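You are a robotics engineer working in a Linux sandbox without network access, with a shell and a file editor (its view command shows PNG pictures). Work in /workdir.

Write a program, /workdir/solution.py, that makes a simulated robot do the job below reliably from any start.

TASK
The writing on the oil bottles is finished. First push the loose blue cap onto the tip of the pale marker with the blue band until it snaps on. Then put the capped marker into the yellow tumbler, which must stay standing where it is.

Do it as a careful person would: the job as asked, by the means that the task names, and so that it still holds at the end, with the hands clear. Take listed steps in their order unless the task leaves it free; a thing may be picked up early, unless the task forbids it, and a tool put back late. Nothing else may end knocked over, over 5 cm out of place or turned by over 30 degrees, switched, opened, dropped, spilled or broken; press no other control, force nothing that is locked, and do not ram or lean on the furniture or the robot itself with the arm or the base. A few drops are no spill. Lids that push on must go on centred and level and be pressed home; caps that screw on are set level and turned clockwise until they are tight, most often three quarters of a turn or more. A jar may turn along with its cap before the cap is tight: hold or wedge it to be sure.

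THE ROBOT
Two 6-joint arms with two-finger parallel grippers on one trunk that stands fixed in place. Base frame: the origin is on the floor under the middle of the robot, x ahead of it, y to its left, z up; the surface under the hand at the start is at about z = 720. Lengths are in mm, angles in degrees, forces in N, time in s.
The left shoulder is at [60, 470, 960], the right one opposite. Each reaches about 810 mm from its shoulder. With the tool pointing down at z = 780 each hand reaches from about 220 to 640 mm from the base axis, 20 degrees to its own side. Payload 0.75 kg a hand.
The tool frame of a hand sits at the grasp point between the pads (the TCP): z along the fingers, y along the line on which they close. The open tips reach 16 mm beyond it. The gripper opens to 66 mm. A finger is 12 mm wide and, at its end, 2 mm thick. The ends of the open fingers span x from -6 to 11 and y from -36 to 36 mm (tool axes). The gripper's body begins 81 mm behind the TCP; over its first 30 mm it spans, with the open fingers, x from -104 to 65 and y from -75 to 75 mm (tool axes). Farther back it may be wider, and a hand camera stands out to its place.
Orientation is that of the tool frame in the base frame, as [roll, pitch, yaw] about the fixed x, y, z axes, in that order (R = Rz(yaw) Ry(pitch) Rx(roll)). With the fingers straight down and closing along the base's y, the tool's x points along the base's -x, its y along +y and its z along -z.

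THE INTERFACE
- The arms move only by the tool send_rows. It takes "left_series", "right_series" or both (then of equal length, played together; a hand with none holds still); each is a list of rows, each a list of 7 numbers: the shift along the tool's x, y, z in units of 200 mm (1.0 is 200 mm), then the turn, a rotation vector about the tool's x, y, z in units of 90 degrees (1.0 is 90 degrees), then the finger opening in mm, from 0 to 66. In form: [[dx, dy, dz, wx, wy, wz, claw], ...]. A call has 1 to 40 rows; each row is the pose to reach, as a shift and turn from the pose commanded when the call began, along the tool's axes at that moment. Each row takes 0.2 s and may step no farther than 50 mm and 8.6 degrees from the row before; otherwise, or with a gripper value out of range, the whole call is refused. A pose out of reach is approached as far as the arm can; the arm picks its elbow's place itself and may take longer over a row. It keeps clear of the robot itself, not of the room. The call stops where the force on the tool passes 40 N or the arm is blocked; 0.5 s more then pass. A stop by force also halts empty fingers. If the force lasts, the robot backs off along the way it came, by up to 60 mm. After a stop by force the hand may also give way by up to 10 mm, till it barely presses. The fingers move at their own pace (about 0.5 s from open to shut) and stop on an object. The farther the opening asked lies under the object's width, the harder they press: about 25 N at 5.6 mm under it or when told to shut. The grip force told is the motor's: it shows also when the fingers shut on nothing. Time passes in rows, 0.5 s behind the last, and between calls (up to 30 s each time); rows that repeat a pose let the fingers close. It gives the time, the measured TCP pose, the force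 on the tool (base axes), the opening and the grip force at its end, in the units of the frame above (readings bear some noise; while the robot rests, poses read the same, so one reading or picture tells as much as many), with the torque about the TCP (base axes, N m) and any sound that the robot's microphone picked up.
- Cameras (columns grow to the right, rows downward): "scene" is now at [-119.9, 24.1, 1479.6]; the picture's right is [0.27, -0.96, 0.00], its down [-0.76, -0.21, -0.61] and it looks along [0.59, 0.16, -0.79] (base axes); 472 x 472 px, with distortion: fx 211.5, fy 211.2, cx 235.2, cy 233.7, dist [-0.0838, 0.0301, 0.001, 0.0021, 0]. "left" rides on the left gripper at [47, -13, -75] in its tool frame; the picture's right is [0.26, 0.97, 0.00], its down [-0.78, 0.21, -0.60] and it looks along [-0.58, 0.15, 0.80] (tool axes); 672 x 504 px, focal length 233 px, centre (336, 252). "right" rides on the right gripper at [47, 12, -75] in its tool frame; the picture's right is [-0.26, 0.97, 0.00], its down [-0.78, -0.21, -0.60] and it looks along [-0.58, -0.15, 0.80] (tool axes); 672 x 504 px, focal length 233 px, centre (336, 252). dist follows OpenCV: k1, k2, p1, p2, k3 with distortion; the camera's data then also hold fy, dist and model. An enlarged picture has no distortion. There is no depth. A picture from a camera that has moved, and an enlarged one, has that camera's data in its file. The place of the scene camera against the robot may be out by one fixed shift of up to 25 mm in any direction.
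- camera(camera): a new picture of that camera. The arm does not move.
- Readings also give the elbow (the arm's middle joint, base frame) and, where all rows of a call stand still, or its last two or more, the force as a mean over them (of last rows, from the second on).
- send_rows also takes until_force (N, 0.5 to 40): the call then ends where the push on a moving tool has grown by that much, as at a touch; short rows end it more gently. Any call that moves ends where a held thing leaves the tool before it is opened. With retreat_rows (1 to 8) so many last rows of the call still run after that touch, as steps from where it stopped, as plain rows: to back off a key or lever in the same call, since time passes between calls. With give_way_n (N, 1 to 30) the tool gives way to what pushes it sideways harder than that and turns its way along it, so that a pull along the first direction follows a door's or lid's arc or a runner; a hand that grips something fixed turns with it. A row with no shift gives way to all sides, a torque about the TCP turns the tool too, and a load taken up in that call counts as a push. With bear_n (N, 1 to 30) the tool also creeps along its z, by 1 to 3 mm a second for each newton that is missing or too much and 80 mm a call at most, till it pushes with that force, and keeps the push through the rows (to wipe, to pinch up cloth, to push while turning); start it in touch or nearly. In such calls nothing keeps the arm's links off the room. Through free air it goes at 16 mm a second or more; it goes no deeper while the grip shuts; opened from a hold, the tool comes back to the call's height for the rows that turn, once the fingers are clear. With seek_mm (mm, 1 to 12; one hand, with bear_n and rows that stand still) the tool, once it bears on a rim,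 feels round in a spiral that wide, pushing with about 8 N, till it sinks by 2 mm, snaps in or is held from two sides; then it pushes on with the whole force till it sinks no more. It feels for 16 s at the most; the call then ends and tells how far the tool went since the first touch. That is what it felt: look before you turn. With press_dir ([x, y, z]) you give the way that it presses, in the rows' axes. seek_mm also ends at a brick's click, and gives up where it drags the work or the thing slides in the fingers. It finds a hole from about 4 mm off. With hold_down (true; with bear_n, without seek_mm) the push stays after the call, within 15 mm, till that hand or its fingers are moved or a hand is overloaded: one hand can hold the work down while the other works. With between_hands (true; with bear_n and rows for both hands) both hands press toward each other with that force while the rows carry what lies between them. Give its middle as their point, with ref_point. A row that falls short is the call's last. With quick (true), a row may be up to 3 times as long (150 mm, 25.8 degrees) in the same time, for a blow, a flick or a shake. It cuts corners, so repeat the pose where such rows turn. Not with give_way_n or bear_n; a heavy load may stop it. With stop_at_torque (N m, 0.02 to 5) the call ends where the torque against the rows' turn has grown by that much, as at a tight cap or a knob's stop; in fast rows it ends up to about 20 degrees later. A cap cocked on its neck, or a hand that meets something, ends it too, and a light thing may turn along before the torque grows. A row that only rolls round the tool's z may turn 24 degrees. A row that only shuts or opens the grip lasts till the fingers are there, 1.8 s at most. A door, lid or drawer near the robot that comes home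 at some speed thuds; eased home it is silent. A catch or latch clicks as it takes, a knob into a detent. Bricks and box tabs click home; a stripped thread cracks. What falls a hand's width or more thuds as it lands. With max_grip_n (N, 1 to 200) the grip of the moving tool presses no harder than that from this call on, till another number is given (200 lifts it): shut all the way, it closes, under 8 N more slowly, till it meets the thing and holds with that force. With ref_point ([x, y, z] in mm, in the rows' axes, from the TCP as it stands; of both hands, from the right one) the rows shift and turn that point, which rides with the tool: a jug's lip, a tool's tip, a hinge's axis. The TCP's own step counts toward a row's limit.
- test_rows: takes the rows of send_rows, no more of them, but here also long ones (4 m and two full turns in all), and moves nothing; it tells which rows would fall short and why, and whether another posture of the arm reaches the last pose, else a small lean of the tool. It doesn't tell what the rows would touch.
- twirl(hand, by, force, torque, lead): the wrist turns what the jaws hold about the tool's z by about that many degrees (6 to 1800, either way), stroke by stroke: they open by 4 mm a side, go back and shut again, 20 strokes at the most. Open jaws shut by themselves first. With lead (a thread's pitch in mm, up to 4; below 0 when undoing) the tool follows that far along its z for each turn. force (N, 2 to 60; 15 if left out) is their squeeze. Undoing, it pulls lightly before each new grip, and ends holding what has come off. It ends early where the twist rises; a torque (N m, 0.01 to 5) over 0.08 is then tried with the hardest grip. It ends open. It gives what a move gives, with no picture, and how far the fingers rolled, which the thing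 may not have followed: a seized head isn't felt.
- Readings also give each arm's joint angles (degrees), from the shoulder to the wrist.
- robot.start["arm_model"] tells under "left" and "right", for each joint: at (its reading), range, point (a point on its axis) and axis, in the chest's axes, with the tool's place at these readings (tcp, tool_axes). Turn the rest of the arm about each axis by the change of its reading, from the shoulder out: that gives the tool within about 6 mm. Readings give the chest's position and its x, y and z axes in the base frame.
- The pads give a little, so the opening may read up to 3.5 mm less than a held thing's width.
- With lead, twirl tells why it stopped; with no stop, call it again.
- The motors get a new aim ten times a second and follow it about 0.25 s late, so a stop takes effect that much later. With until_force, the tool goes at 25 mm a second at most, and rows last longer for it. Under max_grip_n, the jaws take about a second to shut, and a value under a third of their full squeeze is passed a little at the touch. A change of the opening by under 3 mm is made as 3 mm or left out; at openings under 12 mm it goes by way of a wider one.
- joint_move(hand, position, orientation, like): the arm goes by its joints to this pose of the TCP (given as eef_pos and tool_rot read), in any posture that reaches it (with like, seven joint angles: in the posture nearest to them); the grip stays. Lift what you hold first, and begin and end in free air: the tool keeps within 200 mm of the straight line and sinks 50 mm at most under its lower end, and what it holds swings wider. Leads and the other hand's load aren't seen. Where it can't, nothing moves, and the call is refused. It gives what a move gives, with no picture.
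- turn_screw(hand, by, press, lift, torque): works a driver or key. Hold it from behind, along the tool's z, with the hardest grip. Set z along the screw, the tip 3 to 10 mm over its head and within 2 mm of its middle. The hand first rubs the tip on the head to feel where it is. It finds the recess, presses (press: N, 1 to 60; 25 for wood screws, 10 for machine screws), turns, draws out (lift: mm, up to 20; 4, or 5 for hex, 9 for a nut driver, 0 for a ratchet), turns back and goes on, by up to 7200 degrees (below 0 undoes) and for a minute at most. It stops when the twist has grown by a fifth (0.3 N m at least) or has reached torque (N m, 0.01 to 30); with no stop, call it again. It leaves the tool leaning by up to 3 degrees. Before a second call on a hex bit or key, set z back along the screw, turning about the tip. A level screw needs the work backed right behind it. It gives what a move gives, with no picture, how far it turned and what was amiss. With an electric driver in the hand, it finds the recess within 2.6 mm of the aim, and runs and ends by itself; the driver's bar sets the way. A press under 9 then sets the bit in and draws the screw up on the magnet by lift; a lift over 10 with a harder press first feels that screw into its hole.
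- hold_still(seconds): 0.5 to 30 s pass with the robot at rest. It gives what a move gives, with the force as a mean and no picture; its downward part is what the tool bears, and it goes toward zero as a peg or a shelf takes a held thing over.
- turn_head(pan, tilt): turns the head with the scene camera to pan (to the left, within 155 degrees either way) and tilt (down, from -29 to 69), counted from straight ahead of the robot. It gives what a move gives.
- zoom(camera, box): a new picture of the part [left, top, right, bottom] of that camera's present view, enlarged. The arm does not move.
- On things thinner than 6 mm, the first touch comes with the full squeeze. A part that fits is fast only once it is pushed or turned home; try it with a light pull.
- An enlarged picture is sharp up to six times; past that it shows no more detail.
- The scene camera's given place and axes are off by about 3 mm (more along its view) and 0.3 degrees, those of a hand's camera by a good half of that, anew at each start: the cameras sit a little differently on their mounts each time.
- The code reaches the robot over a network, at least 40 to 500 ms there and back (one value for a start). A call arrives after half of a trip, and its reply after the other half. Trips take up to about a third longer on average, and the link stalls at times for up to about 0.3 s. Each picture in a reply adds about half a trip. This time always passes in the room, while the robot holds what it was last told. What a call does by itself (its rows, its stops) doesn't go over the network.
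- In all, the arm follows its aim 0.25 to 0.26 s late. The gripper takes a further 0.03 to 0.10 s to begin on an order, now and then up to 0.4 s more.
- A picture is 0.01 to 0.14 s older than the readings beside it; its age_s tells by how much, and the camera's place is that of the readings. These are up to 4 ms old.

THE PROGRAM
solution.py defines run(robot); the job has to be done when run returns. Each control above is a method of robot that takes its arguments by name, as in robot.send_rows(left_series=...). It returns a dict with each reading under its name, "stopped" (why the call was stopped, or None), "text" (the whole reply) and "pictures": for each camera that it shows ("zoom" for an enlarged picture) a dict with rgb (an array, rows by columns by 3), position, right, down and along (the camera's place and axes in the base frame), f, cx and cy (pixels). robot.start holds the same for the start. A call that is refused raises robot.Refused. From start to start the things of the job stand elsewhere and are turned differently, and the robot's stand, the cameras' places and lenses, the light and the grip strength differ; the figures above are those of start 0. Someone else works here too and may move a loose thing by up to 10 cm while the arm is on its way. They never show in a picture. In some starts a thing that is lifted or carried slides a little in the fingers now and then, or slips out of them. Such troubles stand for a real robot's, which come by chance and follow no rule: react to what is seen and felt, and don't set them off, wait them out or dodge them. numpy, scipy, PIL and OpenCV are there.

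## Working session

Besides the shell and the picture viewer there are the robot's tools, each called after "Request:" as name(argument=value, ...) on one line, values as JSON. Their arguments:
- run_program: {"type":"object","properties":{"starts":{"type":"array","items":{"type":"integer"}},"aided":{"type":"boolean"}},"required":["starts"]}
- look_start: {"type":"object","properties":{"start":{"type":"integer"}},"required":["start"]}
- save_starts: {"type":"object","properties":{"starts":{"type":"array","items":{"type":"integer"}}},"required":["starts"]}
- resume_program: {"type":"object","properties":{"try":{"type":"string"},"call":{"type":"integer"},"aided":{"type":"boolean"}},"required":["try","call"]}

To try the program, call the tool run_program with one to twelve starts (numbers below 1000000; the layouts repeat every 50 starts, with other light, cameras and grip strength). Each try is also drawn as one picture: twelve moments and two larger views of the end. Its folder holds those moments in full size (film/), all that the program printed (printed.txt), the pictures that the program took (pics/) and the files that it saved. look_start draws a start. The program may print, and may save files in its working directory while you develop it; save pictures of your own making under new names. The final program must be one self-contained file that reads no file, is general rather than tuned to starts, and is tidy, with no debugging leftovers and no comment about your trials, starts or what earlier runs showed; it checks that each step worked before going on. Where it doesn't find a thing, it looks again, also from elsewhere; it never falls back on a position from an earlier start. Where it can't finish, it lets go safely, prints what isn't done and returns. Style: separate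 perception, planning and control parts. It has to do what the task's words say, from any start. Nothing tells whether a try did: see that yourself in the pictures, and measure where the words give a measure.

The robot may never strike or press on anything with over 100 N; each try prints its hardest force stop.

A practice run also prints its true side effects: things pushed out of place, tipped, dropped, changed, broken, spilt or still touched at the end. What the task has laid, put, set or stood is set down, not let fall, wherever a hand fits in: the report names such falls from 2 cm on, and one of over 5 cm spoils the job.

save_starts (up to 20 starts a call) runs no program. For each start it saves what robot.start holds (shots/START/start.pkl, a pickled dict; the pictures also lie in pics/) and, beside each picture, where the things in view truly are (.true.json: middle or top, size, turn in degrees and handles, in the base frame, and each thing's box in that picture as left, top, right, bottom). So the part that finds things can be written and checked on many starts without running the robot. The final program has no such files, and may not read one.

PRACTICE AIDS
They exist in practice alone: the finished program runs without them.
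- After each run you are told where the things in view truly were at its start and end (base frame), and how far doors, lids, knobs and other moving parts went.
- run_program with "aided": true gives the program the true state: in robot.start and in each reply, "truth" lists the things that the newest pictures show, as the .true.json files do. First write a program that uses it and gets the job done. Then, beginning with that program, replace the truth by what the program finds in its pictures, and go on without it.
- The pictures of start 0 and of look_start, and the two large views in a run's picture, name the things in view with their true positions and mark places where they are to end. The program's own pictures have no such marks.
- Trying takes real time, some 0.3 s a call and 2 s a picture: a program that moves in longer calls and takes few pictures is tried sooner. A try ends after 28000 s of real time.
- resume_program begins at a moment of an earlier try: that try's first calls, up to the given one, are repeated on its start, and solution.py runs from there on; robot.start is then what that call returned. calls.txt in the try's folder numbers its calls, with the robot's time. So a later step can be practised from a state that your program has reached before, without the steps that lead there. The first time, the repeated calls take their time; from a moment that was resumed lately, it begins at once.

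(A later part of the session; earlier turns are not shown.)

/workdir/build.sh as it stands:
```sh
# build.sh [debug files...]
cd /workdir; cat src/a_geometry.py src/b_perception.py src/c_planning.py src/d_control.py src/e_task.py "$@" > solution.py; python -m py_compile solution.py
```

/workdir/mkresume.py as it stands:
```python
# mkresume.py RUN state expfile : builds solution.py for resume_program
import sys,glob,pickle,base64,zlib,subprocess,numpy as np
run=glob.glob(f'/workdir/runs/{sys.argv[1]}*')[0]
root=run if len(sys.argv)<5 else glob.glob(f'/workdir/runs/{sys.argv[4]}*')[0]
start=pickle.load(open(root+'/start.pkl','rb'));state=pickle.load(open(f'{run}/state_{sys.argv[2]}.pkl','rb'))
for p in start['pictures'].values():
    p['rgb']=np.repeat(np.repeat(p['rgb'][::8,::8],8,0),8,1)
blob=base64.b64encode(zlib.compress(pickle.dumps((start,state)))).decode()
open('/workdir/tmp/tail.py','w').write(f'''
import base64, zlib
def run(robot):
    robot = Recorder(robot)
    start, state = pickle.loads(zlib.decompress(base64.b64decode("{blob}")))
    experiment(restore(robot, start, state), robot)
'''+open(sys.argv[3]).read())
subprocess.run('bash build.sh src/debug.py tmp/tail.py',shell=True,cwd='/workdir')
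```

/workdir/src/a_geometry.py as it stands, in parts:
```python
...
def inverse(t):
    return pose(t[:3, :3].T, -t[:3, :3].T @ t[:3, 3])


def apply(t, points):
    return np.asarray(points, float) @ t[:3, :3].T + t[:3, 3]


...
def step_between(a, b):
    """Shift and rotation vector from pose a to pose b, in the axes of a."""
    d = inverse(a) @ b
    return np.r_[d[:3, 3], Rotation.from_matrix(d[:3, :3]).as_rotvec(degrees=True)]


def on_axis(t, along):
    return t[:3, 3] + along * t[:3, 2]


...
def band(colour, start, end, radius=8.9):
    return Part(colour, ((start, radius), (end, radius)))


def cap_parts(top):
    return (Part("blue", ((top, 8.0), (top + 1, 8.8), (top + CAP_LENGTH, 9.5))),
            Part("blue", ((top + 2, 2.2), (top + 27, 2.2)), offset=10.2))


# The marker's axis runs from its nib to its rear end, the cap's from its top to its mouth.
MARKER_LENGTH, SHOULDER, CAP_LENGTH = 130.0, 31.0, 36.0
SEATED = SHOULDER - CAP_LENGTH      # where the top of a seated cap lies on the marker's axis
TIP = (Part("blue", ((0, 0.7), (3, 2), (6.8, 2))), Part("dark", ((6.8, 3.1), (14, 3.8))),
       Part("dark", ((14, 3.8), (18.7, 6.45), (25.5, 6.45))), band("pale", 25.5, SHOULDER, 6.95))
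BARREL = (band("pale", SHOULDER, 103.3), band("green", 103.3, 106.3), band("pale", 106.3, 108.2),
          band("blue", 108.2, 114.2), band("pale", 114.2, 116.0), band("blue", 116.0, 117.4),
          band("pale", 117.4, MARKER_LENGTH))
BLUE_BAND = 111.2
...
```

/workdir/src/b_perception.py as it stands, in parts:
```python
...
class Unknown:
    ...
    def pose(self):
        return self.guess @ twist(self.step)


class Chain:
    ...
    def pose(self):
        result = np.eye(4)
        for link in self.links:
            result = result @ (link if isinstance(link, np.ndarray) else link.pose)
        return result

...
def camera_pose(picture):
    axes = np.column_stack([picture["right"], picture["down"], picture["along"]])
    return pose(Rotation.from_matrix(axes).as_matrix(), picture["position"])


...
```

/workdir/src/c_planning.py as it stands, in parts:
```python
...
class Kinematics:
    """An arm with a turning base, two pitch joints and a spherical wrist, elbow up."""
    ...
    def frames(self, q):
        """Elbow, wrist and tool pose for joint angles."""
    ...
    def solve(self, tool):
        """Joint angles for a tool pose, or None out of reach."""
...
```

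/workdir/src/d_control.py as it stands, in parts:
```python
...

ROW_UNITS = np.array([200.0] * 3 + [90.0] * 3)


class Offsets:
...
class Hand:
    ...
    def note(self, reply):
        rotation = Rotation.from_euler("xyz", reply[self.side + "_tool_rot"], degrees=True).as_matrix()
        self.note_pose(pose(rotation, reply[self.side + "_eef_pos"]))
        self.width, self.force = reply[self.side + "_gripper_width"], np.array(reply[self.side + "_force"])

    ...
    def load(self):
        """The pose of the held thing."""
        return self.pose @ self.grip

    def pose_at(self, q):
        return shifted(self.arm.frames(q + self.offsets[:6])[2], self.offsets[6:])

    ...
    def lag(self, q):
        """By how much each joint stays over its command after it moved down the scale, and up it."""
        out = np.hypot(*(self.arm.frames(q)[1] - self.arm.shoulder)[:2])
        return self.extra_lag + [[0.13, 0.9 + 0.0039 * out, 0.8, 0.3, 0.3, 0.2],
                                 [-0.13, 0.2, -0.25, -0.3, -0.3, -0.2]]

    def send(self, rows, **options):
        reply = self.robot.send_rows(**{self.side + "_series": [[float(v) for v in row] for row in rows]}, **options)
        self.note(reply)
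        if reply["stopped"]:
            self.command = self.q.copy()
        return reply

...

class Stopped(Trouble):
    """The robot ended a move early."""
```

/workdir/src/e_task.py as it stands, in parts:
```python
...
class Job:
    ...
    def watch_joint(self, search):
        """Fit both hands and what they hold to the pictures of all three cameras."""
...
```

View /workdir/tmp/a.png

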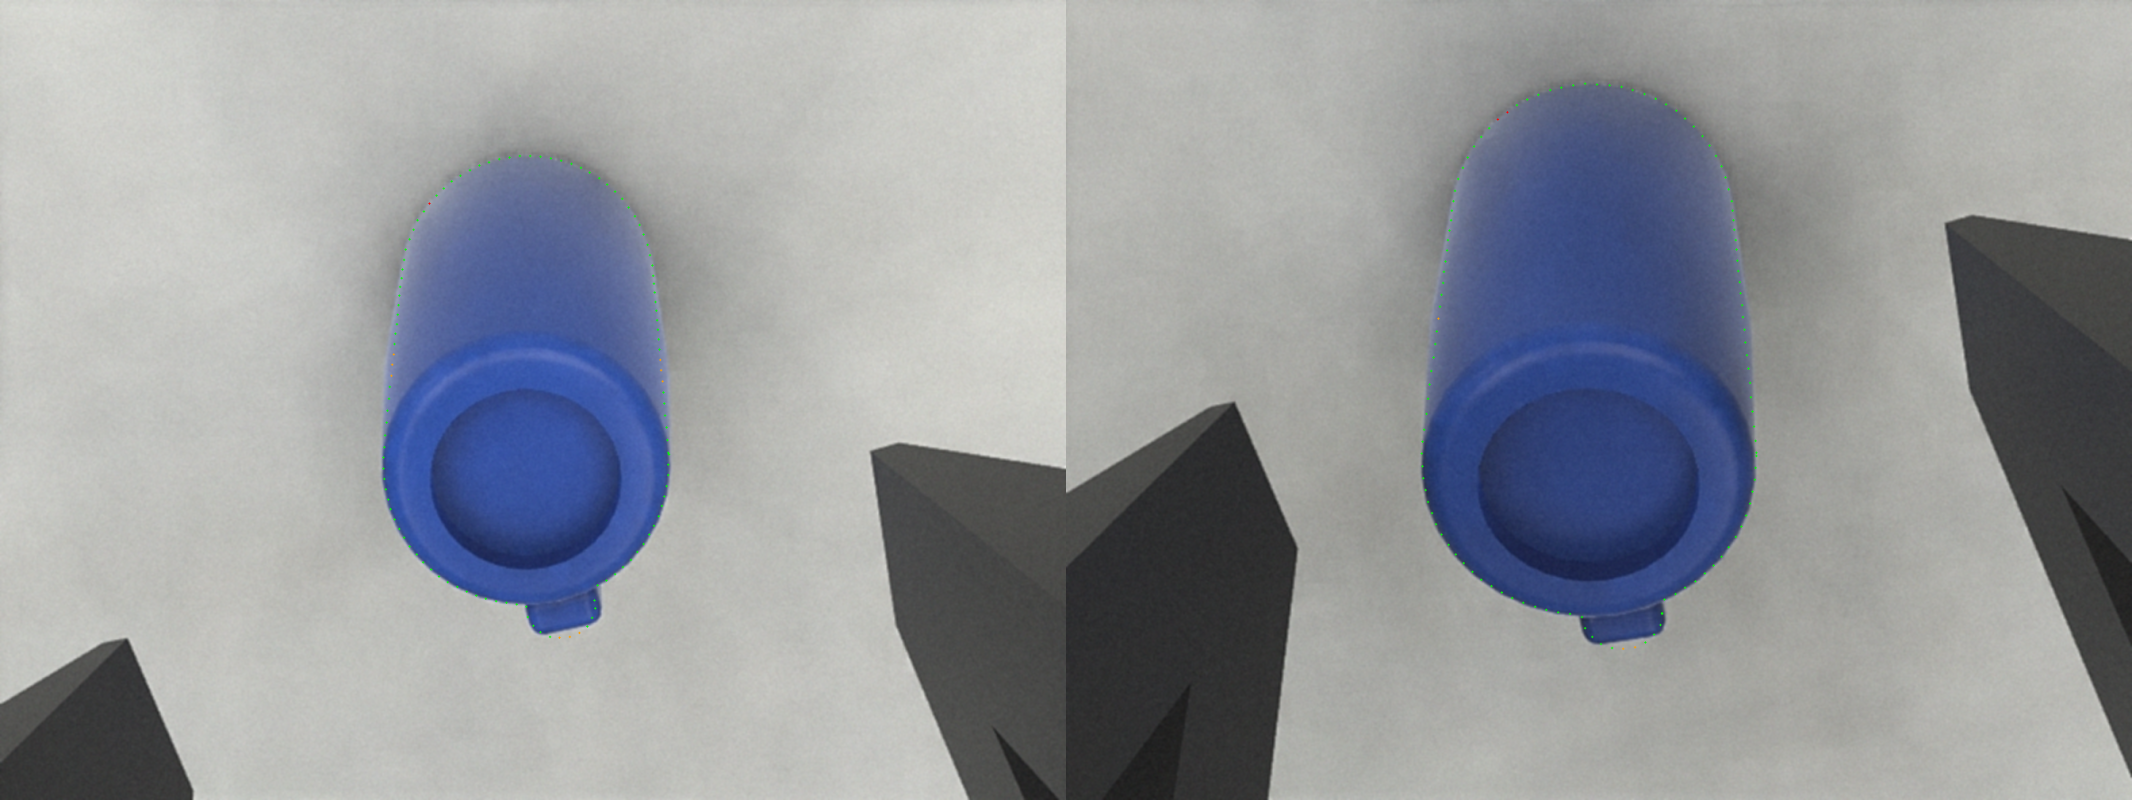

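```bash
cd /workdir && python - <<'EOF'
p='src/a_geometry.py';s=open(p).read()
s=s.replace('''((top, 8.0), (top + 1, 8.8), (top + CAP_LENGTH, 9.5))''','''((top, 8.4), (top + 1.2, 8.9), (top + CAP_LENGTH, 9.5))''').replace('offset=10.2','offset=9.9')
s=s.replace('''MARKER_LENGTH, SHOULDER, CAP_LENGTH = 130.0, 31.0, 36.0
SEATED = SHOULDER - CAP_LENGTH      # where the top of a seated cap lies on the marker's axis''','''MARKER_LENGTH, COLLAR, CAP_LENGTH = 130.0, 25.7, 36.0
SEATED = COLLAR - CAP_LENGTH        # where the top of a seated cap lies on the marker's axis''')
s=s.replace('''(18.7, 6.45), (25.5, 6.45))), band("pale", 25.5, SHOULDER, 6.95))
BARREL = (band("pale", SHOULDER, 103.3), band("green", 103.3, 106.3), band("pale", 106.3, 108.2),
          band("blue", 108.2, 114.2), band("pale", 114.2, 116.0), band("blue", 116.0, 117.4),
          band("pale", 117.4, MARKER_LENGTH))''','''(18.7, 6.45), (COLLAR, 6.45))))
BARREL = (band("pale", COLLAR, 31.0, 6.95), band("pale", 31.0, 103.3), band("green", 103.3, 106.3),
          band("pale", 106.3, 108.2), band("blue", 108.2, 114.2), band("pale", 114.2, 116.0),
          band("blue", 116.0, 117.4), band("pale", 117.4, MARKER_LENGTH))''')
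open(p,'w').write(s)
p='src/d_control.py';s=open(p).read()
s=s.replace('''ROW_UNITS = np.array([200.0] * 3 + [90.0] * 3)
''','''ROW_UNITS = np.array([200.0] * 3 + [90.0] * 3)
STIFFNESS = np.array([3.5] * 3 + [1.05] * 3)        # of the joints, in N m per degree
''')
s=s.replace('''    def send(self, rows, **options):''','''    def strain(self, force, point):
        """By how much the joints' commands have to lead, for the hand to exert a force at a point."""
        local = apply(inverse(self.pose), point)
        levers = np.array([apply(self.pose_at(self.q + 0.01 * e), local) - point for e in np.eye(6)])
        return levers / np.radians(0.01) / 1000 @ force / STIFFNESS

    def row_to(self, command):
        step = step_between(self.arm.frames(self.command)[2], self.arm.frames(command)[2])
        return [float(v) for v in np.r_[step / ROW_UNITS, self.opening]]

    def send(self, rows, **options):''')
s=s.replace('''class Stopped(Trouble):''','''def move_together(hands, commands, rows):
    """Ease the joints' commands of both hands over to new ones."""
    series = {hand.side + "_series": [hand.row_to(q) for q in np.linspace(hand.command, command, rows + 1)[1:]]
              for hand, command in zip(hands, commands)}
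    reply = hands[0].robot.send_rows(**series)
    for hand, command in zip(hands, commands):
        hand.note(reply)
        hand.command = hand.q.copy() if reply["stopped"] else command
    return reply


class Stopped(Trouble):''')
open(p,'w').write(s)
EOF
cat > tmp/x2.py <<'EOF'
def experiment(job, robot):
    left, right = hands = job.left, job.right
    axis, point = left.load[:3, 2], on_axis(left.load, COLLAR)
    rest = [h.q - h.lag(h.q).mean(axis=0) for h in hands]
    q0 = [h.q.copy() for h in hands]
    strain = [left.strain(-axis, point), right.strain(axis, point)]
    print(strain)
    def go(F):
        r = move_together(hands, [a + F * b for a, b in zip(rest, strain)], 2)
        rel = inverse(left.load) @ right.load
        print(F, 'mouth', on_axis(rel, CAP_LENGTH), 'tilt', rel[:2, 2] * 57.3, 'F %.1f %.1f' % (left.force @ axis, right.force @ axis), left.q - q0[0], right.q - q0[1])
        return r
    for F in (0, 2, 4, 6, 4, 2, 0, -2, -4, -2, 0, 2, 4, 6, 8, 10, 12, 14, 16, 18, 20, 22, 24):
        if go(F).get('heard'): break
    for F in (F + 2, F / 2, 0, -2, -4, -6, 0): go(F)
    job.watch_joint(0)
    for F in range(-6, -22, -2):
        if go(F).get('heard'): break
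EOF
python mkresume.py 008 in tmp/x2.py
```

```text
(no output)
```

Request:
resume_program(try="runs/008_start0", call=70)

```text
start 0: the program ran to its end; ended at 136 s after 31 calls; force stops 0; side effects: marker is still touched; marker/cap is still touched; picture: runs/010_start0/film.png
truly, at the start (base frame, mm): blue marker middle [352.0, 59.0, 729.0], turned -2.0 degrees; yellow tumbler middle [386.0, 231.0, 791.0], turned 48.0 degrees; blue marker cap middle [340.0, -121.0, 738.0], turned -90.0 degrees
truly, at the end (base frame, mm): blue marker middle [357.0, 55.0, 844.0], turned -1.0 degrees; yellow tumbler middle [386.0, 231.0, 791.0], turned 48.0 degrees; blue marker cap middle [359.0, -21.0, 844.0], turned -2.0 degrees; black phone middle [747.0, -123.0, 725.0], turned -78.0 degrees; maroon rag middle [617.0, -370.0, 731.0], its own corners [[577.0, -232.0, 721.0], [501.0, -457.0, 727.0], [676.0, -468.0, 724.0], [711.0, -320.0, 725.0]], 63% lying open
 -0.1  0.5  0.2  0.1] [-0.1 -0.1 -0.1 -0.  -0.1  0.3]
2 mouth [ 2.7 -1.3 21.8] tilt [-0.6 -0.1] F 2.6 1.3 [-0.   0.2 -0.1  0.1 -0.   0. ] [ 0.1 -0.1 -0.1 -0.2 -0.2  0.3]
4 mouth [ 2.6 -1.6 25.7] tilt [-0.2 -0.2] F -1.4 -2.0 [-0.3  0.2 -0.1  0.  -0.6  0.1] [ 0.3 -0.2 -0.1  0.  -0.2 -0. ]
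6 mouth [ 2.3 -1.7 27.4] tilt [-0.  -0.3] F 1.0 -2.4 [-0.4  0.2 -0.2 -0.1 -0.6 -0. ] [ 0.4 -0.2 -0.1  0.1 -0.1 -0.1]
8 mouth [ 2.4 -1.9 27.3] tilt [ 0.3 -0. ] F 9.6 -3.6 [-0.3  0.2 -0.3 -0.2 -0.6 -0. ] [ 0.4 -0.2 -0.1  0.4 -0.2 -0. ]
10 mouth [ 2.1 -1.8 28. ] tilt [0.7 0.1] F 1.8 -7.5 [-0.3  0.2 -0.3 -0.3 -0.9  0. ] [ 0.3 -0.2 -0.1  0.5 -0.1 -0. ]
12 mouth [ 2.  -1.9 28.1] tilt [0.7 0.1] F 16.3 -11.4 [-0.3  0.2 -0.4 -0.3 -0.8 -0. ] [ 0.3 -0.2 -0.2  0.3 -0.1 -0.1]
14 mouth [ 2.1 -2.1 28.4] tilt [0.7 0.1] F 16.7 -13.6 [-0.3  0.3 -0.5 -0.2 -0.8 -0.1] [ 0.3 -0.2 -0.2  0.3 -0.1  0. ]
   >> 19 send_rows None ['heard: snap']
16 mouth [ 0.4 -1.7 29.2] tilt [1.  0.3] F 22.6 -13.7 [-0.3  0.2 -0.8 -0.2 -0.9 -0.3] [ 0.2 -0.2 -0.2  0.4 -0.1  0. ]
18 mouth [-0.3 -1.9 29.5] tilt [1.2 0.2] F 16.4 -17.5 [-0.3  0.2 -0.9 -0.4 -1.1 -0.1] [ 0.  -0.2 -0.2  0.2 -0.1  0.1]
8.0 mouth [ 0.1 -1.7 29.3] tilt [0.9 0. ] F 2.0 -6.0 [-0.3  0.2 -0.8 -0.3 -0.8 -0.2] [ 0.1 -0.3 -0.3  0.  -0.1  0.2]
0 mouth [ 0.4 -2.  29.4] tilt [ 0.6 -0.3] F -7.9 8.5 [-0.3  0.1 -0.5 -0.6 -0.4 -0.1] [ 0.4 -0.2 -0.2  0.1 -0.1  0.1]
-2 mouth [ 0.2 -1.8 29.4] tilt [ 0.5 -0.4] F -13.6 11.1 [-0.3  0.1 -0.4 -0.6 -0.5 -0. ] [ 0.5 -0.2 -0.2  0.  -0.1  0.1]
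-4 mouth [ 0.3 -1.7 29.5] tilt [ 0.1 -0.7] F -0.6 9.9 [-0.4  0.1 -0.5 -0.5  0.  -0.1] [ 0.6 -0.2 -0.2 -0.  -0.1  0.1]
-6 mouth [ 0.6 -1.8 29.5] tilt [ 0.1 -0.8] F -20.7 11.6 [-0.4  0.1 -0.4 -0.5 -0.  -0. ] [ 0.7 -0.3 -0.1  0.  -0.1  0.2]
0 mouth [ 0.5 -1.7 29.3] tilt [ 0.  -0.6] F -7.2 4.1 [-0.4  0.  -0.2 -0.4 -0.3 -0.1] [ 0.7 -0.3 -0.1  0.2 -0.2 -0. ]
  fit 1 watch_joint ['marker', 'cap'] agree [[111, 13], [0, 61], [56, 51]] differ [[22, 15], [16, 11], [1, 0]]
   left grip step [-0.3 -0.2  0.2  0.2  0.3 -0. ] offsets [ 0.3 -0.2 -0.5  2.2  0.2  2.   8.4 -1.5  1.9]
   right grip step [-0.1  0.   0.6 -0.1  1.   0.3] offsets [-0.1 -0.  -0.4 -2.1 -0.5  0.2  8.3  4.5 -0.5]
  mouth [ 1.   0.1 25.5] tilt [-0.4  0.5]
-6 mouth [ 1.4 -2.2 28.6] tilt [-0.4  0.5] F -16.9 13.0 [-0.4  0.  -0.2 -0.4 -0.3 -0.1] [ 0.6 -0.3 -0.1  0.  -0.2 -0.1]
   >> 31 send_rows None ['heard: pop']
-8 mouth [ 5.1 -0.3 10.4] tilt [-1.9  1.7] F -1.6 4.4 [ 0.5  0.  -0.2  1.1  1.   0.1] [-0.5 -0.3  0.1 -0.1 -0.1 -0.1]
```

```bash
cd /workdir; cat runs/010_start0/printed.txt | head -32
```

```text
[array([-0.1, -0. , -0.1, -0.2, -0.1,  0. ]), array([ 0.1, -0. , -0.1,  0. , -0. , -0. ])]
0 mouth [ 1.1 -2.1 24.9] tilt [-0.4 -0.3] F -13.5 5.8 [-0.1  0.5 -0.8  0.1  0.2  0.1] [ 0.2 -0.1 -0.3 -0.2 -0.3  0.1]
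2 mouth [ 1.2 -1.7 24.7] tilt [-0.4 -0.5] F -6.0 1.4 [-0.1  0.4 -0.8 -0.   0.1  0.3] [ 0.2 -0.1 -0.2 -0.2 -0.3  0.1]
4 mouth [ 1.3 -1.6 27.2] tilt [ 0.1 -0.3] F -4.5 1.4 [-0.2  0.4 -0.6 -0.3 -0.4  0.1] [ 0.3 -0.1 -0.2  0.  -0.2  0.1]
6 mouth [ 1.3 -1.4 27.5] tilt [ 0.2 -0.1] F 5.7 -0.6 [-0.2  0.4 -0.6 -0.3 -0.4  0. ] [ 0.3 -0.2 -0.2  0.1 -0.3  0.1]
4 mouth [ 1.3 -1.4 27.5] tilt [ 0.3 -0.1] F -5.6 1.7 [-0.2  0.4 -0.6 -0.3 -0.4  0. ] [ 0.3 -0.1 -0.2  0.2 -0.2  0. ]
2 mouth [ 1.8 -1.9 27.3] tilt [ 0.1 -0.2] F -5.6 0.1 [-0.2  0.4 -0.4 -0.3 -0.5  0.1] [ 0.3 -0.2 -0.1  0.  -0.2  0.1]
0 mouth [ 1.8 -2.1 27.1] tilt [ 0.  -0.2] F -14.3 -0.6 [-0.3  0.3 -0.4 -0.3 -0.5  0. ] [ 0.3 -0.2 -0.1 -0.  -0.2  0.1]
-2 mouth [ 1.8 -2.1 25. ] tilt [-0.6 -0.6] F -8.6 2.6 [-0.2  0.3 -0.4  0.1 -0.1  0.1] [ 0.3 -0.2 -0.1 -0.2 -0.2  0.1]
-4 mouth [ 4.4 -1.3 18.5] tilt [-1.  -0.1] F -8.9 0.7 [ 0.1  0.3 -0.2  0.6  0.1  0.2] [-0.2 -0.2 -0.1 -0.3 -0.1  0.3]
-2 mouth [ 4.8 -0.9 17.8] tilt [-1.   0.2] F -4.1 0.3 [ 0.1  0.2 -0.1  0.7  0.2 -0. ] [-0.2 -0.2 -0.1 -0.2 -0.2  0.2]
0 mouth [ 4.5 -1.  18.6] tilt [-0.8  0.1] F 4.3 -1.6 [ 0.1  0.3 -0.1  0.5  0.2  0.1] [-0.1 -0.1 -0.1 -0.  -0.1  0.3]
2 mouth [ 2.7 -1.3 21.8] tilt [-0.6 -0.1] F 2.6 1.3 [-0.   0.2 -0.1  0.1 -0.   0. ] [ 0.1 -0.1 -0.1 -0.2 -0.2  0.3]
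4 mouth [ 2.6 -1.6 25.7] tilt [-0.2 -0.2] F -1.4 -2.0 [-0.3  0.2 -0.1  0.  -0.6  0.1] [ 0.3 -0.2 -0.1  0.  -0.2 -0. ]
6 mouth [ 2.3 -1.7 27.4] tilt [-0.  -0.3] F 1.0 -2.4 [-0.4  0.2 -0.2 -0.1 -0.6 -0. ] [ 0.4 -0.2 -0.1  0.1 -0.1 -0.1]
8 mouth [ 2.4 -1.9 27.3] tilt [ 0.3 -0. ] F 9.6 -3.6 [-0.3  0.2 -0.3 -0.2 -0.6 -0. ] [ 0.4 -0.2 -0.1  0.4 -0.2 -0. ]
10 mouth [ 2.1 -1.8 28. ] tilt [0.7 0.1] F 1.8 -7.5 [-0.3  0.2 -0.3 -0.3 -0.9  0. ] [ 0.3 -0.2 -0.1  0.5 -0.1 -0. ]
12 mouth [ 2.  -1.9 28.1] tilt [0.7 0.1] F 16.3 -11.4 [-0.3  0.2 -0.4 -0.3 -0.8 -0. ] [ 0.3 -0.2 -0.2  0.3 -0.1 -0.1]
14 mouth [ 2.1 -2.1 28.4] tilt [0.7 0.1] F 16.7 -13.6 [-0.3  0.3 -0.5 -0.2 -0.8 -0.1] [ 0.3 -0.2 -0.2  0.3 -0.1  0. ]
   >> 19 send_rows None ['heard: snap']
16 mouth [ 0.4 -1.7 29.2] tilt [1.  0.3] F 22.6 -13.7 [-0.3  0.2 -0.8 -0.2 -0.9 -0.3] [ 0.2 -0.2 -0.2  0.4 -0.1  0. ]
18 mouth [-0.3 -1.9 29.5] tilt [1.2 0.2] F 16.4 -17.5 [-0.3  0.2 -0.9 -0.4 -1.1 -0.1] [ 0.  -0.2 -0.2  0.2 -0.1  0.1]
8.0 mouth [ 0.1 -1.7 29.3] tilt [0.9 0. ] F 2.0 -6.0 [-0.3  0.2 -0.8 -0.3 -0.8 -0.2] [ 0.1 -0.3 -0.3  0.  -0.1  0.2]
0 mouth [ 0.4 -2.  29.4] tilt [ 0.6 -0.3] F -7.9 8.5 [-0.3  0.1 -0.5 -0.6 -0.4 -0.1] [ 0.4 -0.2 -0.2  0.1 -0.1  0.1]
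-2 mouth [ 0.2 -1.8 29.4] tilt [ 0.5 -0.4] F -13.6 11.1 [-0.3  0.1 -0.4 -0.6 -0.5 -0. ] [ 0.5 -0.2 -0.2  0.  -0.1  0.1]
-4 mouth [ 0.3 -1.7 29.5] tilt [ 0.1 -0.7] F -0.6 9.9 [-0.4  0.1 -0.5 -0.5  0.  -0.1] [ 0.6 -0.2 -0.2 -0.  -0.1  0.1]
-6 mouth [ 0.6 -1.8 29.5] tilt [ 0.1 -0.8] F -20.7 11.6 [-0.4  0.1 -0.4 -0.5 -0.  -0. ] [ 0.7 -0.3 -0.1  0.  -0.1  0.2]
0 mouth [ 0.5 -1.7 29.3] tilt [ 0.  -0.6] F -7.2 4.1 [-0.4  0.  -0.2 -0.4 -0.3 -0.1] [ 0.7 -0.3 -0.1  0.2 -0.2 -0. ]
  fit 1 watch_joint ['marker', 'cap'] agree [[111, 13], [0, 61], [56, 51]] differ [[22, 15], [16, 11], [1, 0]]
   left grip step [-0.3 -0.2  0.2  0.2  0.3 -0. ] offsets [ 0.3 -0.2 -0.5  2.2  0.2  2.   8.4 -1.5  1.9]
   right grip step [-0.1  0.   0.6 -0.1  1.   0.3] offsets [-0.1 -0.  -0.4 -2.1 -0.5  0.2  8.3  4.5 -0.5]
  mouth [ 1.   0.1 25.5] tilt [-0.4  0.5]
```

```bash
cd /workdir && cat > tmp/e10.py <<'EOF'
exec(open('/workdir/dev.py').read())
R='/workdir/runs/008_start0/'
st=pickle.load(open(R+'start.pkl','rb'));L=pickle.load(open(R+'log.pkl','rb'))
zs=sorted(glob.glob(R+'pics/*_zoom.json'));zi=0
rd=lambda r,s:pose(Rotation.from_euler('xyz',r[s+'_tool_rot'],degrees=True).as_matrix(),r[s+'_eef_pos'])
arms={s:Kinematics(st['arm_model'][s],np.array(st['chest position'])) for s in('left','right')}
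M={s:inverse(rd(st,s))@camera_pose(st['pictures'][s]) for s in arms}
for s in arms: print(s,M[s][:3,3],M[s][:3,2],M[s][:3,0]);print(st['pictures'][s].keys())
last=st
for e in L:
    if e['name']=='zoom':
        p={k:np.array(v) for k,v in json.load(open(zs[zi])).items()};zi+=1;s=e['args']['camera']
        if s=='scene':continue
        q=np.array(last[s+'_joint angles'])[[0,1,3,4,5,6]]
        print(e['n'],s,'cam vs reading',step_between(rd(last,s),camera_pose(p)@inverse(M[s])),' joints vs reading',step_between(rd(last,s),arms[s].frames(q)[2]))
    else: last=e['reply']
for e in L:
    if e['name']!='zoom' and 26<e['n']<38: print(e['n'],e['reply']['left_eef_pos'],e['reply']['left_tool_rot'],e['reply']['left_joint angles'])
EOF
python tmp/e10.py
```

```text
left [ 47.54 -11.05 -75.57] [-0.58  0.15  0.8 ] [0.26 0.97 0.  ]
dict_keys(['position', 'right', 'down', 'along', 'f', 'cx', 'cy', 'age_s', 'rgb'])
right [ 47.49  11.89 -74.2 ] [-0.58 -0.15  0.8 ] [-0.26  0.97  0.  ]
dict_keys(['position', 'right', 'down', 'along', 'f', 'cx', 'cy', 'age_s', 'rgb'])
8 left cam vs reading [ 1.17 -1.51  0.59  0.07 -0.06  0.17]  joints vs reading [ 770.13  -19.1  -200.55   44.66    0.06  171.39]
10 left cam vs reading [ 1.36 -1.79  0.7  -0.03 -0.02  0.  ]  joints vs reading [ 778.11   -2.12 -220.97   48.96    0.    172.89]
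14 left cam vs reading [-0.   -1.12 -0.77 -0.07 -0.23  0.07]  joints vs reading [ 786.48   -8.26 -225.24   49.25    0.04  171.83]
23 left cam vs reading [ 1.13 -1.78 -0.26 -0.02 -0.07  0.05]  joints vs reading [ 791.7    -9.18 -232.57   50.34    0.03  171.42]
25 left cam vs reading [ 0.92 -1.84 -1.15 -0.02 -0.06  0.07]  joints vs reading [ 770.85  -16.23 -218.59   48.33   -0.03  170.92]
27 right cam vs reading [-1.17  0.36  0.25  0.01 -0.06  0.12]  joints vs reading [ 0.17  0.38 -0.25  0.04  0.11  0.03]
29 right cam vs reading [-0.93  0.29  0.36 -0.   -0.05  0.02]  joints vs reading [ 0.33  0.52 -0.57 -0.    0.1   0.02]
32 right cam vs reading [-0.58  0.58 -0.88 -0.07  0.05  0.02]  joints vs reading [ 0.47  0.26 -0.31  0.02  0.13 -0.04]
35 right cam vs reading [-1.12  0.22 -0.17  0.02 -0.1   0.05]  joints vs reading [ 0.4   0.3  -0.51 -0.01  0.11  0.07]
37 right cam vs reading [-0.98  0.18 -0.79  0.04 -0.16 -0.02]  joints vs reading [ 0.16 -0.23 -0.01  0.01 -0.06 -0.08]
40 left cam vs reading [ 1.06 -1.5  -0.2   0.06 -0.03  0.09]  joints vs reading [ 819.07    3.25 -233.34  -49.06    0.04 -172.89]
41 right cam vs reading [-1.19 -0.57 -2.44 -0.05 -0.22 -0.  ]  joints vs reading [ 0.25 -0.46  0.22  0.15  0.08 -0.01]
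48 left cam vs reading [ 1.01 -1.76 -0.14  0.02 -0.09  0.07]  joints vs reading [ 819.88    3.09 -232.6   -49.      0.01 -172.78]
49 right cam vs reading [-0.67 -0.23 -1.74  0.   -0.04 -0.02]  joints vs reading [-0.03  0.15  0.27  0.02  0.09 -0.09]
53 left cam vs reading [ 0.93 -1.6  -0.16 -0.04 -0.07  0.03]  joints vs reading [ 819.66    2.81 -232.15  -48.9    -0.02 -172.81]
54 right cam vs reading [-1.08 -0.66 -1.56 -0.08 -0.02  0.03]  joints vs reading [ 0.01 -0.3   0.29  0.06  0.06 -0.03]
62 left cam vs reading [ 0.86 -1.52 -0.15  0.05 -0.01  0.04]  joints vs reading [ 818.65    4.8  -232.54  -48.87    0.09 -172.6 ]
63 right cam vs reading [-0.88 -0.51 -1.96 -0.05 -0.09 -0.03]  joints vs reading [-0.26  0.63 -0.08 -0.1  -0.06 -0.07]
67 left cam vs reading [ 1.15 -1.56  0.04 -0.01 -0.08  0.05]  joints vs reading [ 819.06    4.9  -231.45  -48.73   -0.08 -172.63]
68 right cam vs reading [-0.82 -0.33 -1.54  0.09 -0.16  0.02]  joints vs reading [ 0.33 -0.43 -0.08  0.08  0.04 -0.03]
88 left cam vs reading [ 1.   -1.82 -0.06 -0.03 -0.07  0.  ]  joints vs reading [ 816.09    5.17 -231.61  -48.91   -0.12 -172.54]
89 right cam vs reading [-1.   -0.15 -2.27 -0.07 -0.05 -0.07]  joints vs reading [-0.4   0.4  -0.08 -0.14 -0.01 -0.03]
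28 [350.8, 69.1, 795.4] [-178.2, 16.0, 89.4] [49.3, 34.8, 0.0, 93.3, 17.7, 42.3, -53.8]
30 [351.0, 69.1, 795.9] [-178.3, 16.1, 89.4] [49.3, 34.7, 0.0, 93.3, 17.7, 42.4, -53.8]
31 [351.1, 69.1, 796.2] [-178.3, 16.1, 89.4] [49.3, 34.7, 0.0, 93.3, 17.7, 42.4, -53.8]
33 [351.5, 68.8, 796.8] [-178.3, 16.1, 89.4] [49.2, 34.6, 0.0, 93.3, 17.7, 42.4, -53.8]
34 [351.6, 68.8, 797.2] [-178.4, 16.2, 89.4] [49.2, 34.6, 0.0, 93.3, 17.7, 42.4, -53.8]
36 [351.7, 68.8, 797.8] [-178.4, 16.2, 89.4] [49.2, 34.5, 0.0, 93.3, 17.7, 42.4, -53.8]
```

```bash
cd /workdir && cat > tmp/e11.py <<'EOF'
exec(open('/workdir/dev.py').read())
R=glob.glob(f'/workdir/runs/{sys.argv[1]}*')[0]+'/';side=sys.argv[2];a,b=int(sys.argv[3]),int(sys.argv[4])
st=pickle.load(open(R+'start.pkl','rb'));L=pickle.load(open(R+'log.pkl','rb'))
rd=lambda r,s:pose(Rotation.from_euler('xyz',r[s+'_tool_rot'],degrees=True).as_matrix(),r[s+'_eef_pos'])
arm=Kinematics(st['arm_model'][side],np.array(st['chest position']))
for e in L:
    if e['name']!='zoom' and a<=e['n']<=b and e['cmd']:
        r=e['reply'];q=arm.solve(rd(r,side));c=e['cmd'][side=='right']
        print(e['n'],len(e['args'].get(side+'_series',[])),r[side+'_eef_pos'],'q',q,'q-c',q-c,r[side+'_force'],r[side+'_gripper_width'])
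EOF
python tmp/e11.py 008 left 7 25; python tmp/e11.py 008 right 39 66
```

```text
7 15 [364.8, 72.1, 924.5] q [-48.53  24.37  83.25 -11.48  62.3   47.27] q-c [ 0.16  0.15  0.26  0.31  0.39 -0.27] [-1.3, 2.5, 3.6] 40.0
9 6 [363.1, 65.3, 782.1] q [-48.93  37.54  91.1  -16.69  40.85  52.82] q-c [-0.01  0.24 -0.54  0.4   0.73 -0.47] [1.7, -2.7, 4.8] 40.0
11 4 [359.1, 59.1, 751.0] q [-49.66  41.42  91.21 -18.84  36.21  54.75] q-c [ 0.16 -0.02  0.72  0.3  -0.17 -0.2 ] [-3.3, 5.9, 6.2] 40.0
12 1 [354.5, 64.0, 746.2] q [-49.75  41.71  91.53 -18.23  37.14  54.47] q-c [ 0.17  0.11 -0.11  0.24 -0.15  0.13] [1.8, -1.9, 4.4] 40.0
13 1 [354.8, 61.0, 747.9] q [-49.84  41.66  91.35 -18.8   36.89  54.71] q-c [ 0.1   2.71  0.8   0.29 -0.04 -0.09] [0.5, 0.1, -8.9] 40.0
15 3 [354.2, 57.7, 739.0] q [-50.    43.12  90.66 -19.73  36.13  55.17] q-c [ 0.29 -0.16  0.83  0.02  0.23 -0.07] [-11.4, 16.8, 11.8] 39.4
16 1 [354.6, 57.0, 738.8] q [-50.08  43.24  90.43 -19.43  36.17  54.44] q-c [ 0.32 -0.21  0.62  0.1   0.44 -0.51] [-12.6, 18.6, 13.3] 39.0
17 1 [354.6, 56.8, 738.7] q [-50.09  43.28  90.37 -19.41  36.21  54.8 ] q-c [ 0.37 -0.27 -0.43  0.14  0.66 -0.39] [-0.2, 2.9, 14.6] 39.0
18 1 [354.7, 56.8, 738.6] q [-50.11  43.28  90.39 -19.35  36.12  54.83] q-c [ 0.41 -0.33 -0.58  0.24  0.8  -0.57] [6.0, -3.2, 16.6] 39.0
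19 1 [354.7, 56.8, 738.5] q [-50.08  43.22  90.59 -19.63  35.82  55.21] q-c [ 0.48 -0.45 -0.55 -0.07  0.66 -0.38] [5.3, -2.6, 16.4] 39.0
20 1 [354.3, 57.0, 738.6] q [-50.1   43.2   90.57 -19.54  35.98  55.4 ] q-c [ 0.52 -0.57 -0.59  0.01 -0.11 -0.01] [4.4, -1.3, 14.9] 39.7
21 1 [354.6, 56.8, 738.5] q [-50.17  43.14  90.76 -19.4   35.52  55.15] q-c [ 0.5  -0.76 -0.39  0.08  0.31 -0.05] [5.8, -1.3, 18.6] 39.0
22 3 [357.6, 57.5, 738.1] q [-49.95  43.26  90.6  -19.07  35.3   55.18] q-c [ 0.72 -0.63 -0.56  0.41  0.09 -0.02] [1.7, 4.4, 13.5] 16.3
24 7 [350.3, 69.3, 792.4] q [-49.33  35.15  93.3  -17.84  42.12  53.83] q-c [-0.06  2.71  0.27 -0.28 -0.09  0.55] [5.1, -6.8, -9.3] 16.3
39 30 [367.3, -89.8, 854.6] q [ 30.37  44.9  115.03 119.14  81.67 -44.64] q-c [ 0.35  0.29 -0.24 -0.21 -0.59  0.2 ] [3.8, 2.8, 4.1] 18.6
43 4 [369.1, -71.2, 844.9] q [ 32.86  47.37 111.98 121.91  80.58 -44.85] q-c [-0.24  0.35  0.45 -0.51 -0.05  0.02] [-8.1, -7.2, 7.6] 18.6
44 1 [368.1, -70.1, 846.0] q [ 33.11  47.42 112.02 122.34  80.97 -44.8 ] q-c [-0.07  2.3  -0.47 -0.3  -0.55  0.28] [9.5, 5.1, -10.0] 18.6
45 1 [368.5, -72.0, 846.2] q [ 32.81  47.4  112.14 122.04  81.21 -44.83] q-c [ 0.12  2.36 -0.53 -0.18 -0.31  0.33] [8.8, 6.8, -10.4] 18.6
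46 1 [367.4, -72.2, 845.1] q [ 33.    47.34 112.62 122.62  81.09 -45.19] q-c [-0.09  2.35 -0.14  0.07  0.19  0.02] [7.7, 4.1, -11.9] 18.6
47 1 [367.6, -71.0, 846.0] q [ 33.    47.27 112.21 122.09  80.89 -45.  ] q-c [-0.07  2.3   0.47 -0.26  0.07 -0.12] [-2.9, -1.9, -8.1] 18.6
51 3 [366.1, -59.6, 845.4] q [ 34.71  47.38 111.34 123.85  79.43 -44.84] q-c [-0.24  0.12  0.65 -0.53 -0.15 -0.07] [-9.1, -7.4, 8.1] 18.6
52 1 [366.2, -58.5, 845.2] q [ 34.88  47.55 111.18 124.17  79.52 -44.51] q-c [-0.18  0.14  0.61 -0.54 -0.7   0.29] [-7.4, -5.4, 8.1] 18.6
56 3 [366.4, -45.9, 846.2] q [ 36.84  47.6  110.33 127.14  78.   -44.25] q-c [-0.04  2.31  0.67 -0.12 -0.02  0.07] [-3.5, -3.3, -9.3] 18.6
57 1 [368.2, -46.5, 844.3] q [ 36.58  47.96 109.93 126.81  77.98 -44.14] q-c [ 0.06  0.45  0.31 -0.18 -0.    0.35] [-8.3, -5.3, 8.7] 18.6
58 1 [367.3, -47.3, 844.9] q [ 36.56  47.67 110.3  126.76  77.87 -44.4 ] q-c [-0.2   2.33 -0.21 -0.2  -0.08  0.28] [7.7, 5.9, -13.8] 18.6
59 1 [366.4, -47.1, 846.9] q [ 36.6   47.53 110.36 126.68  78.21 -44.51] q-c [-0.25  2.2  -0.12 -0.29 -0.38  0.16] [2.1, 1.4, -7.4] 18.6
60 1 [366.0, -47.0, 846.2] q [ 36.64  47.59 110.37 126.66  78.17 -44.36] q-c [-0.28  0.28  0.51 -0.35  0.21  0.07] [-6.7, -5.6, 7.7] 18.6
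61 1 [366.4, -46.9, 845.1] q [ 36.63  47.63 110.3  126.62  77.89 -44.34] q-c [-0.32  0.27  0.52 -0.46  0.09  0.33] [-7.6, -5.9, 6.2] 18.6
65 0 [366.7, -46.5, 845.0] q [ 36.65  47.69 110.18 126.63  77.84 -44.39] q-c [-0.3   0.33  0.39 -0.46  0.05  0.29] [-5.2, -4.6, 4.5] 18.6
66 5 [366.1, -35.1, 845.3] q [ 38.38  47.71 109.35 128.96  76.2  -44.25] q-c [-0.27  2.39  0.54 -0.26  0.27 -0.07] [-2.4, -3.9, -7.0] 18.6
```

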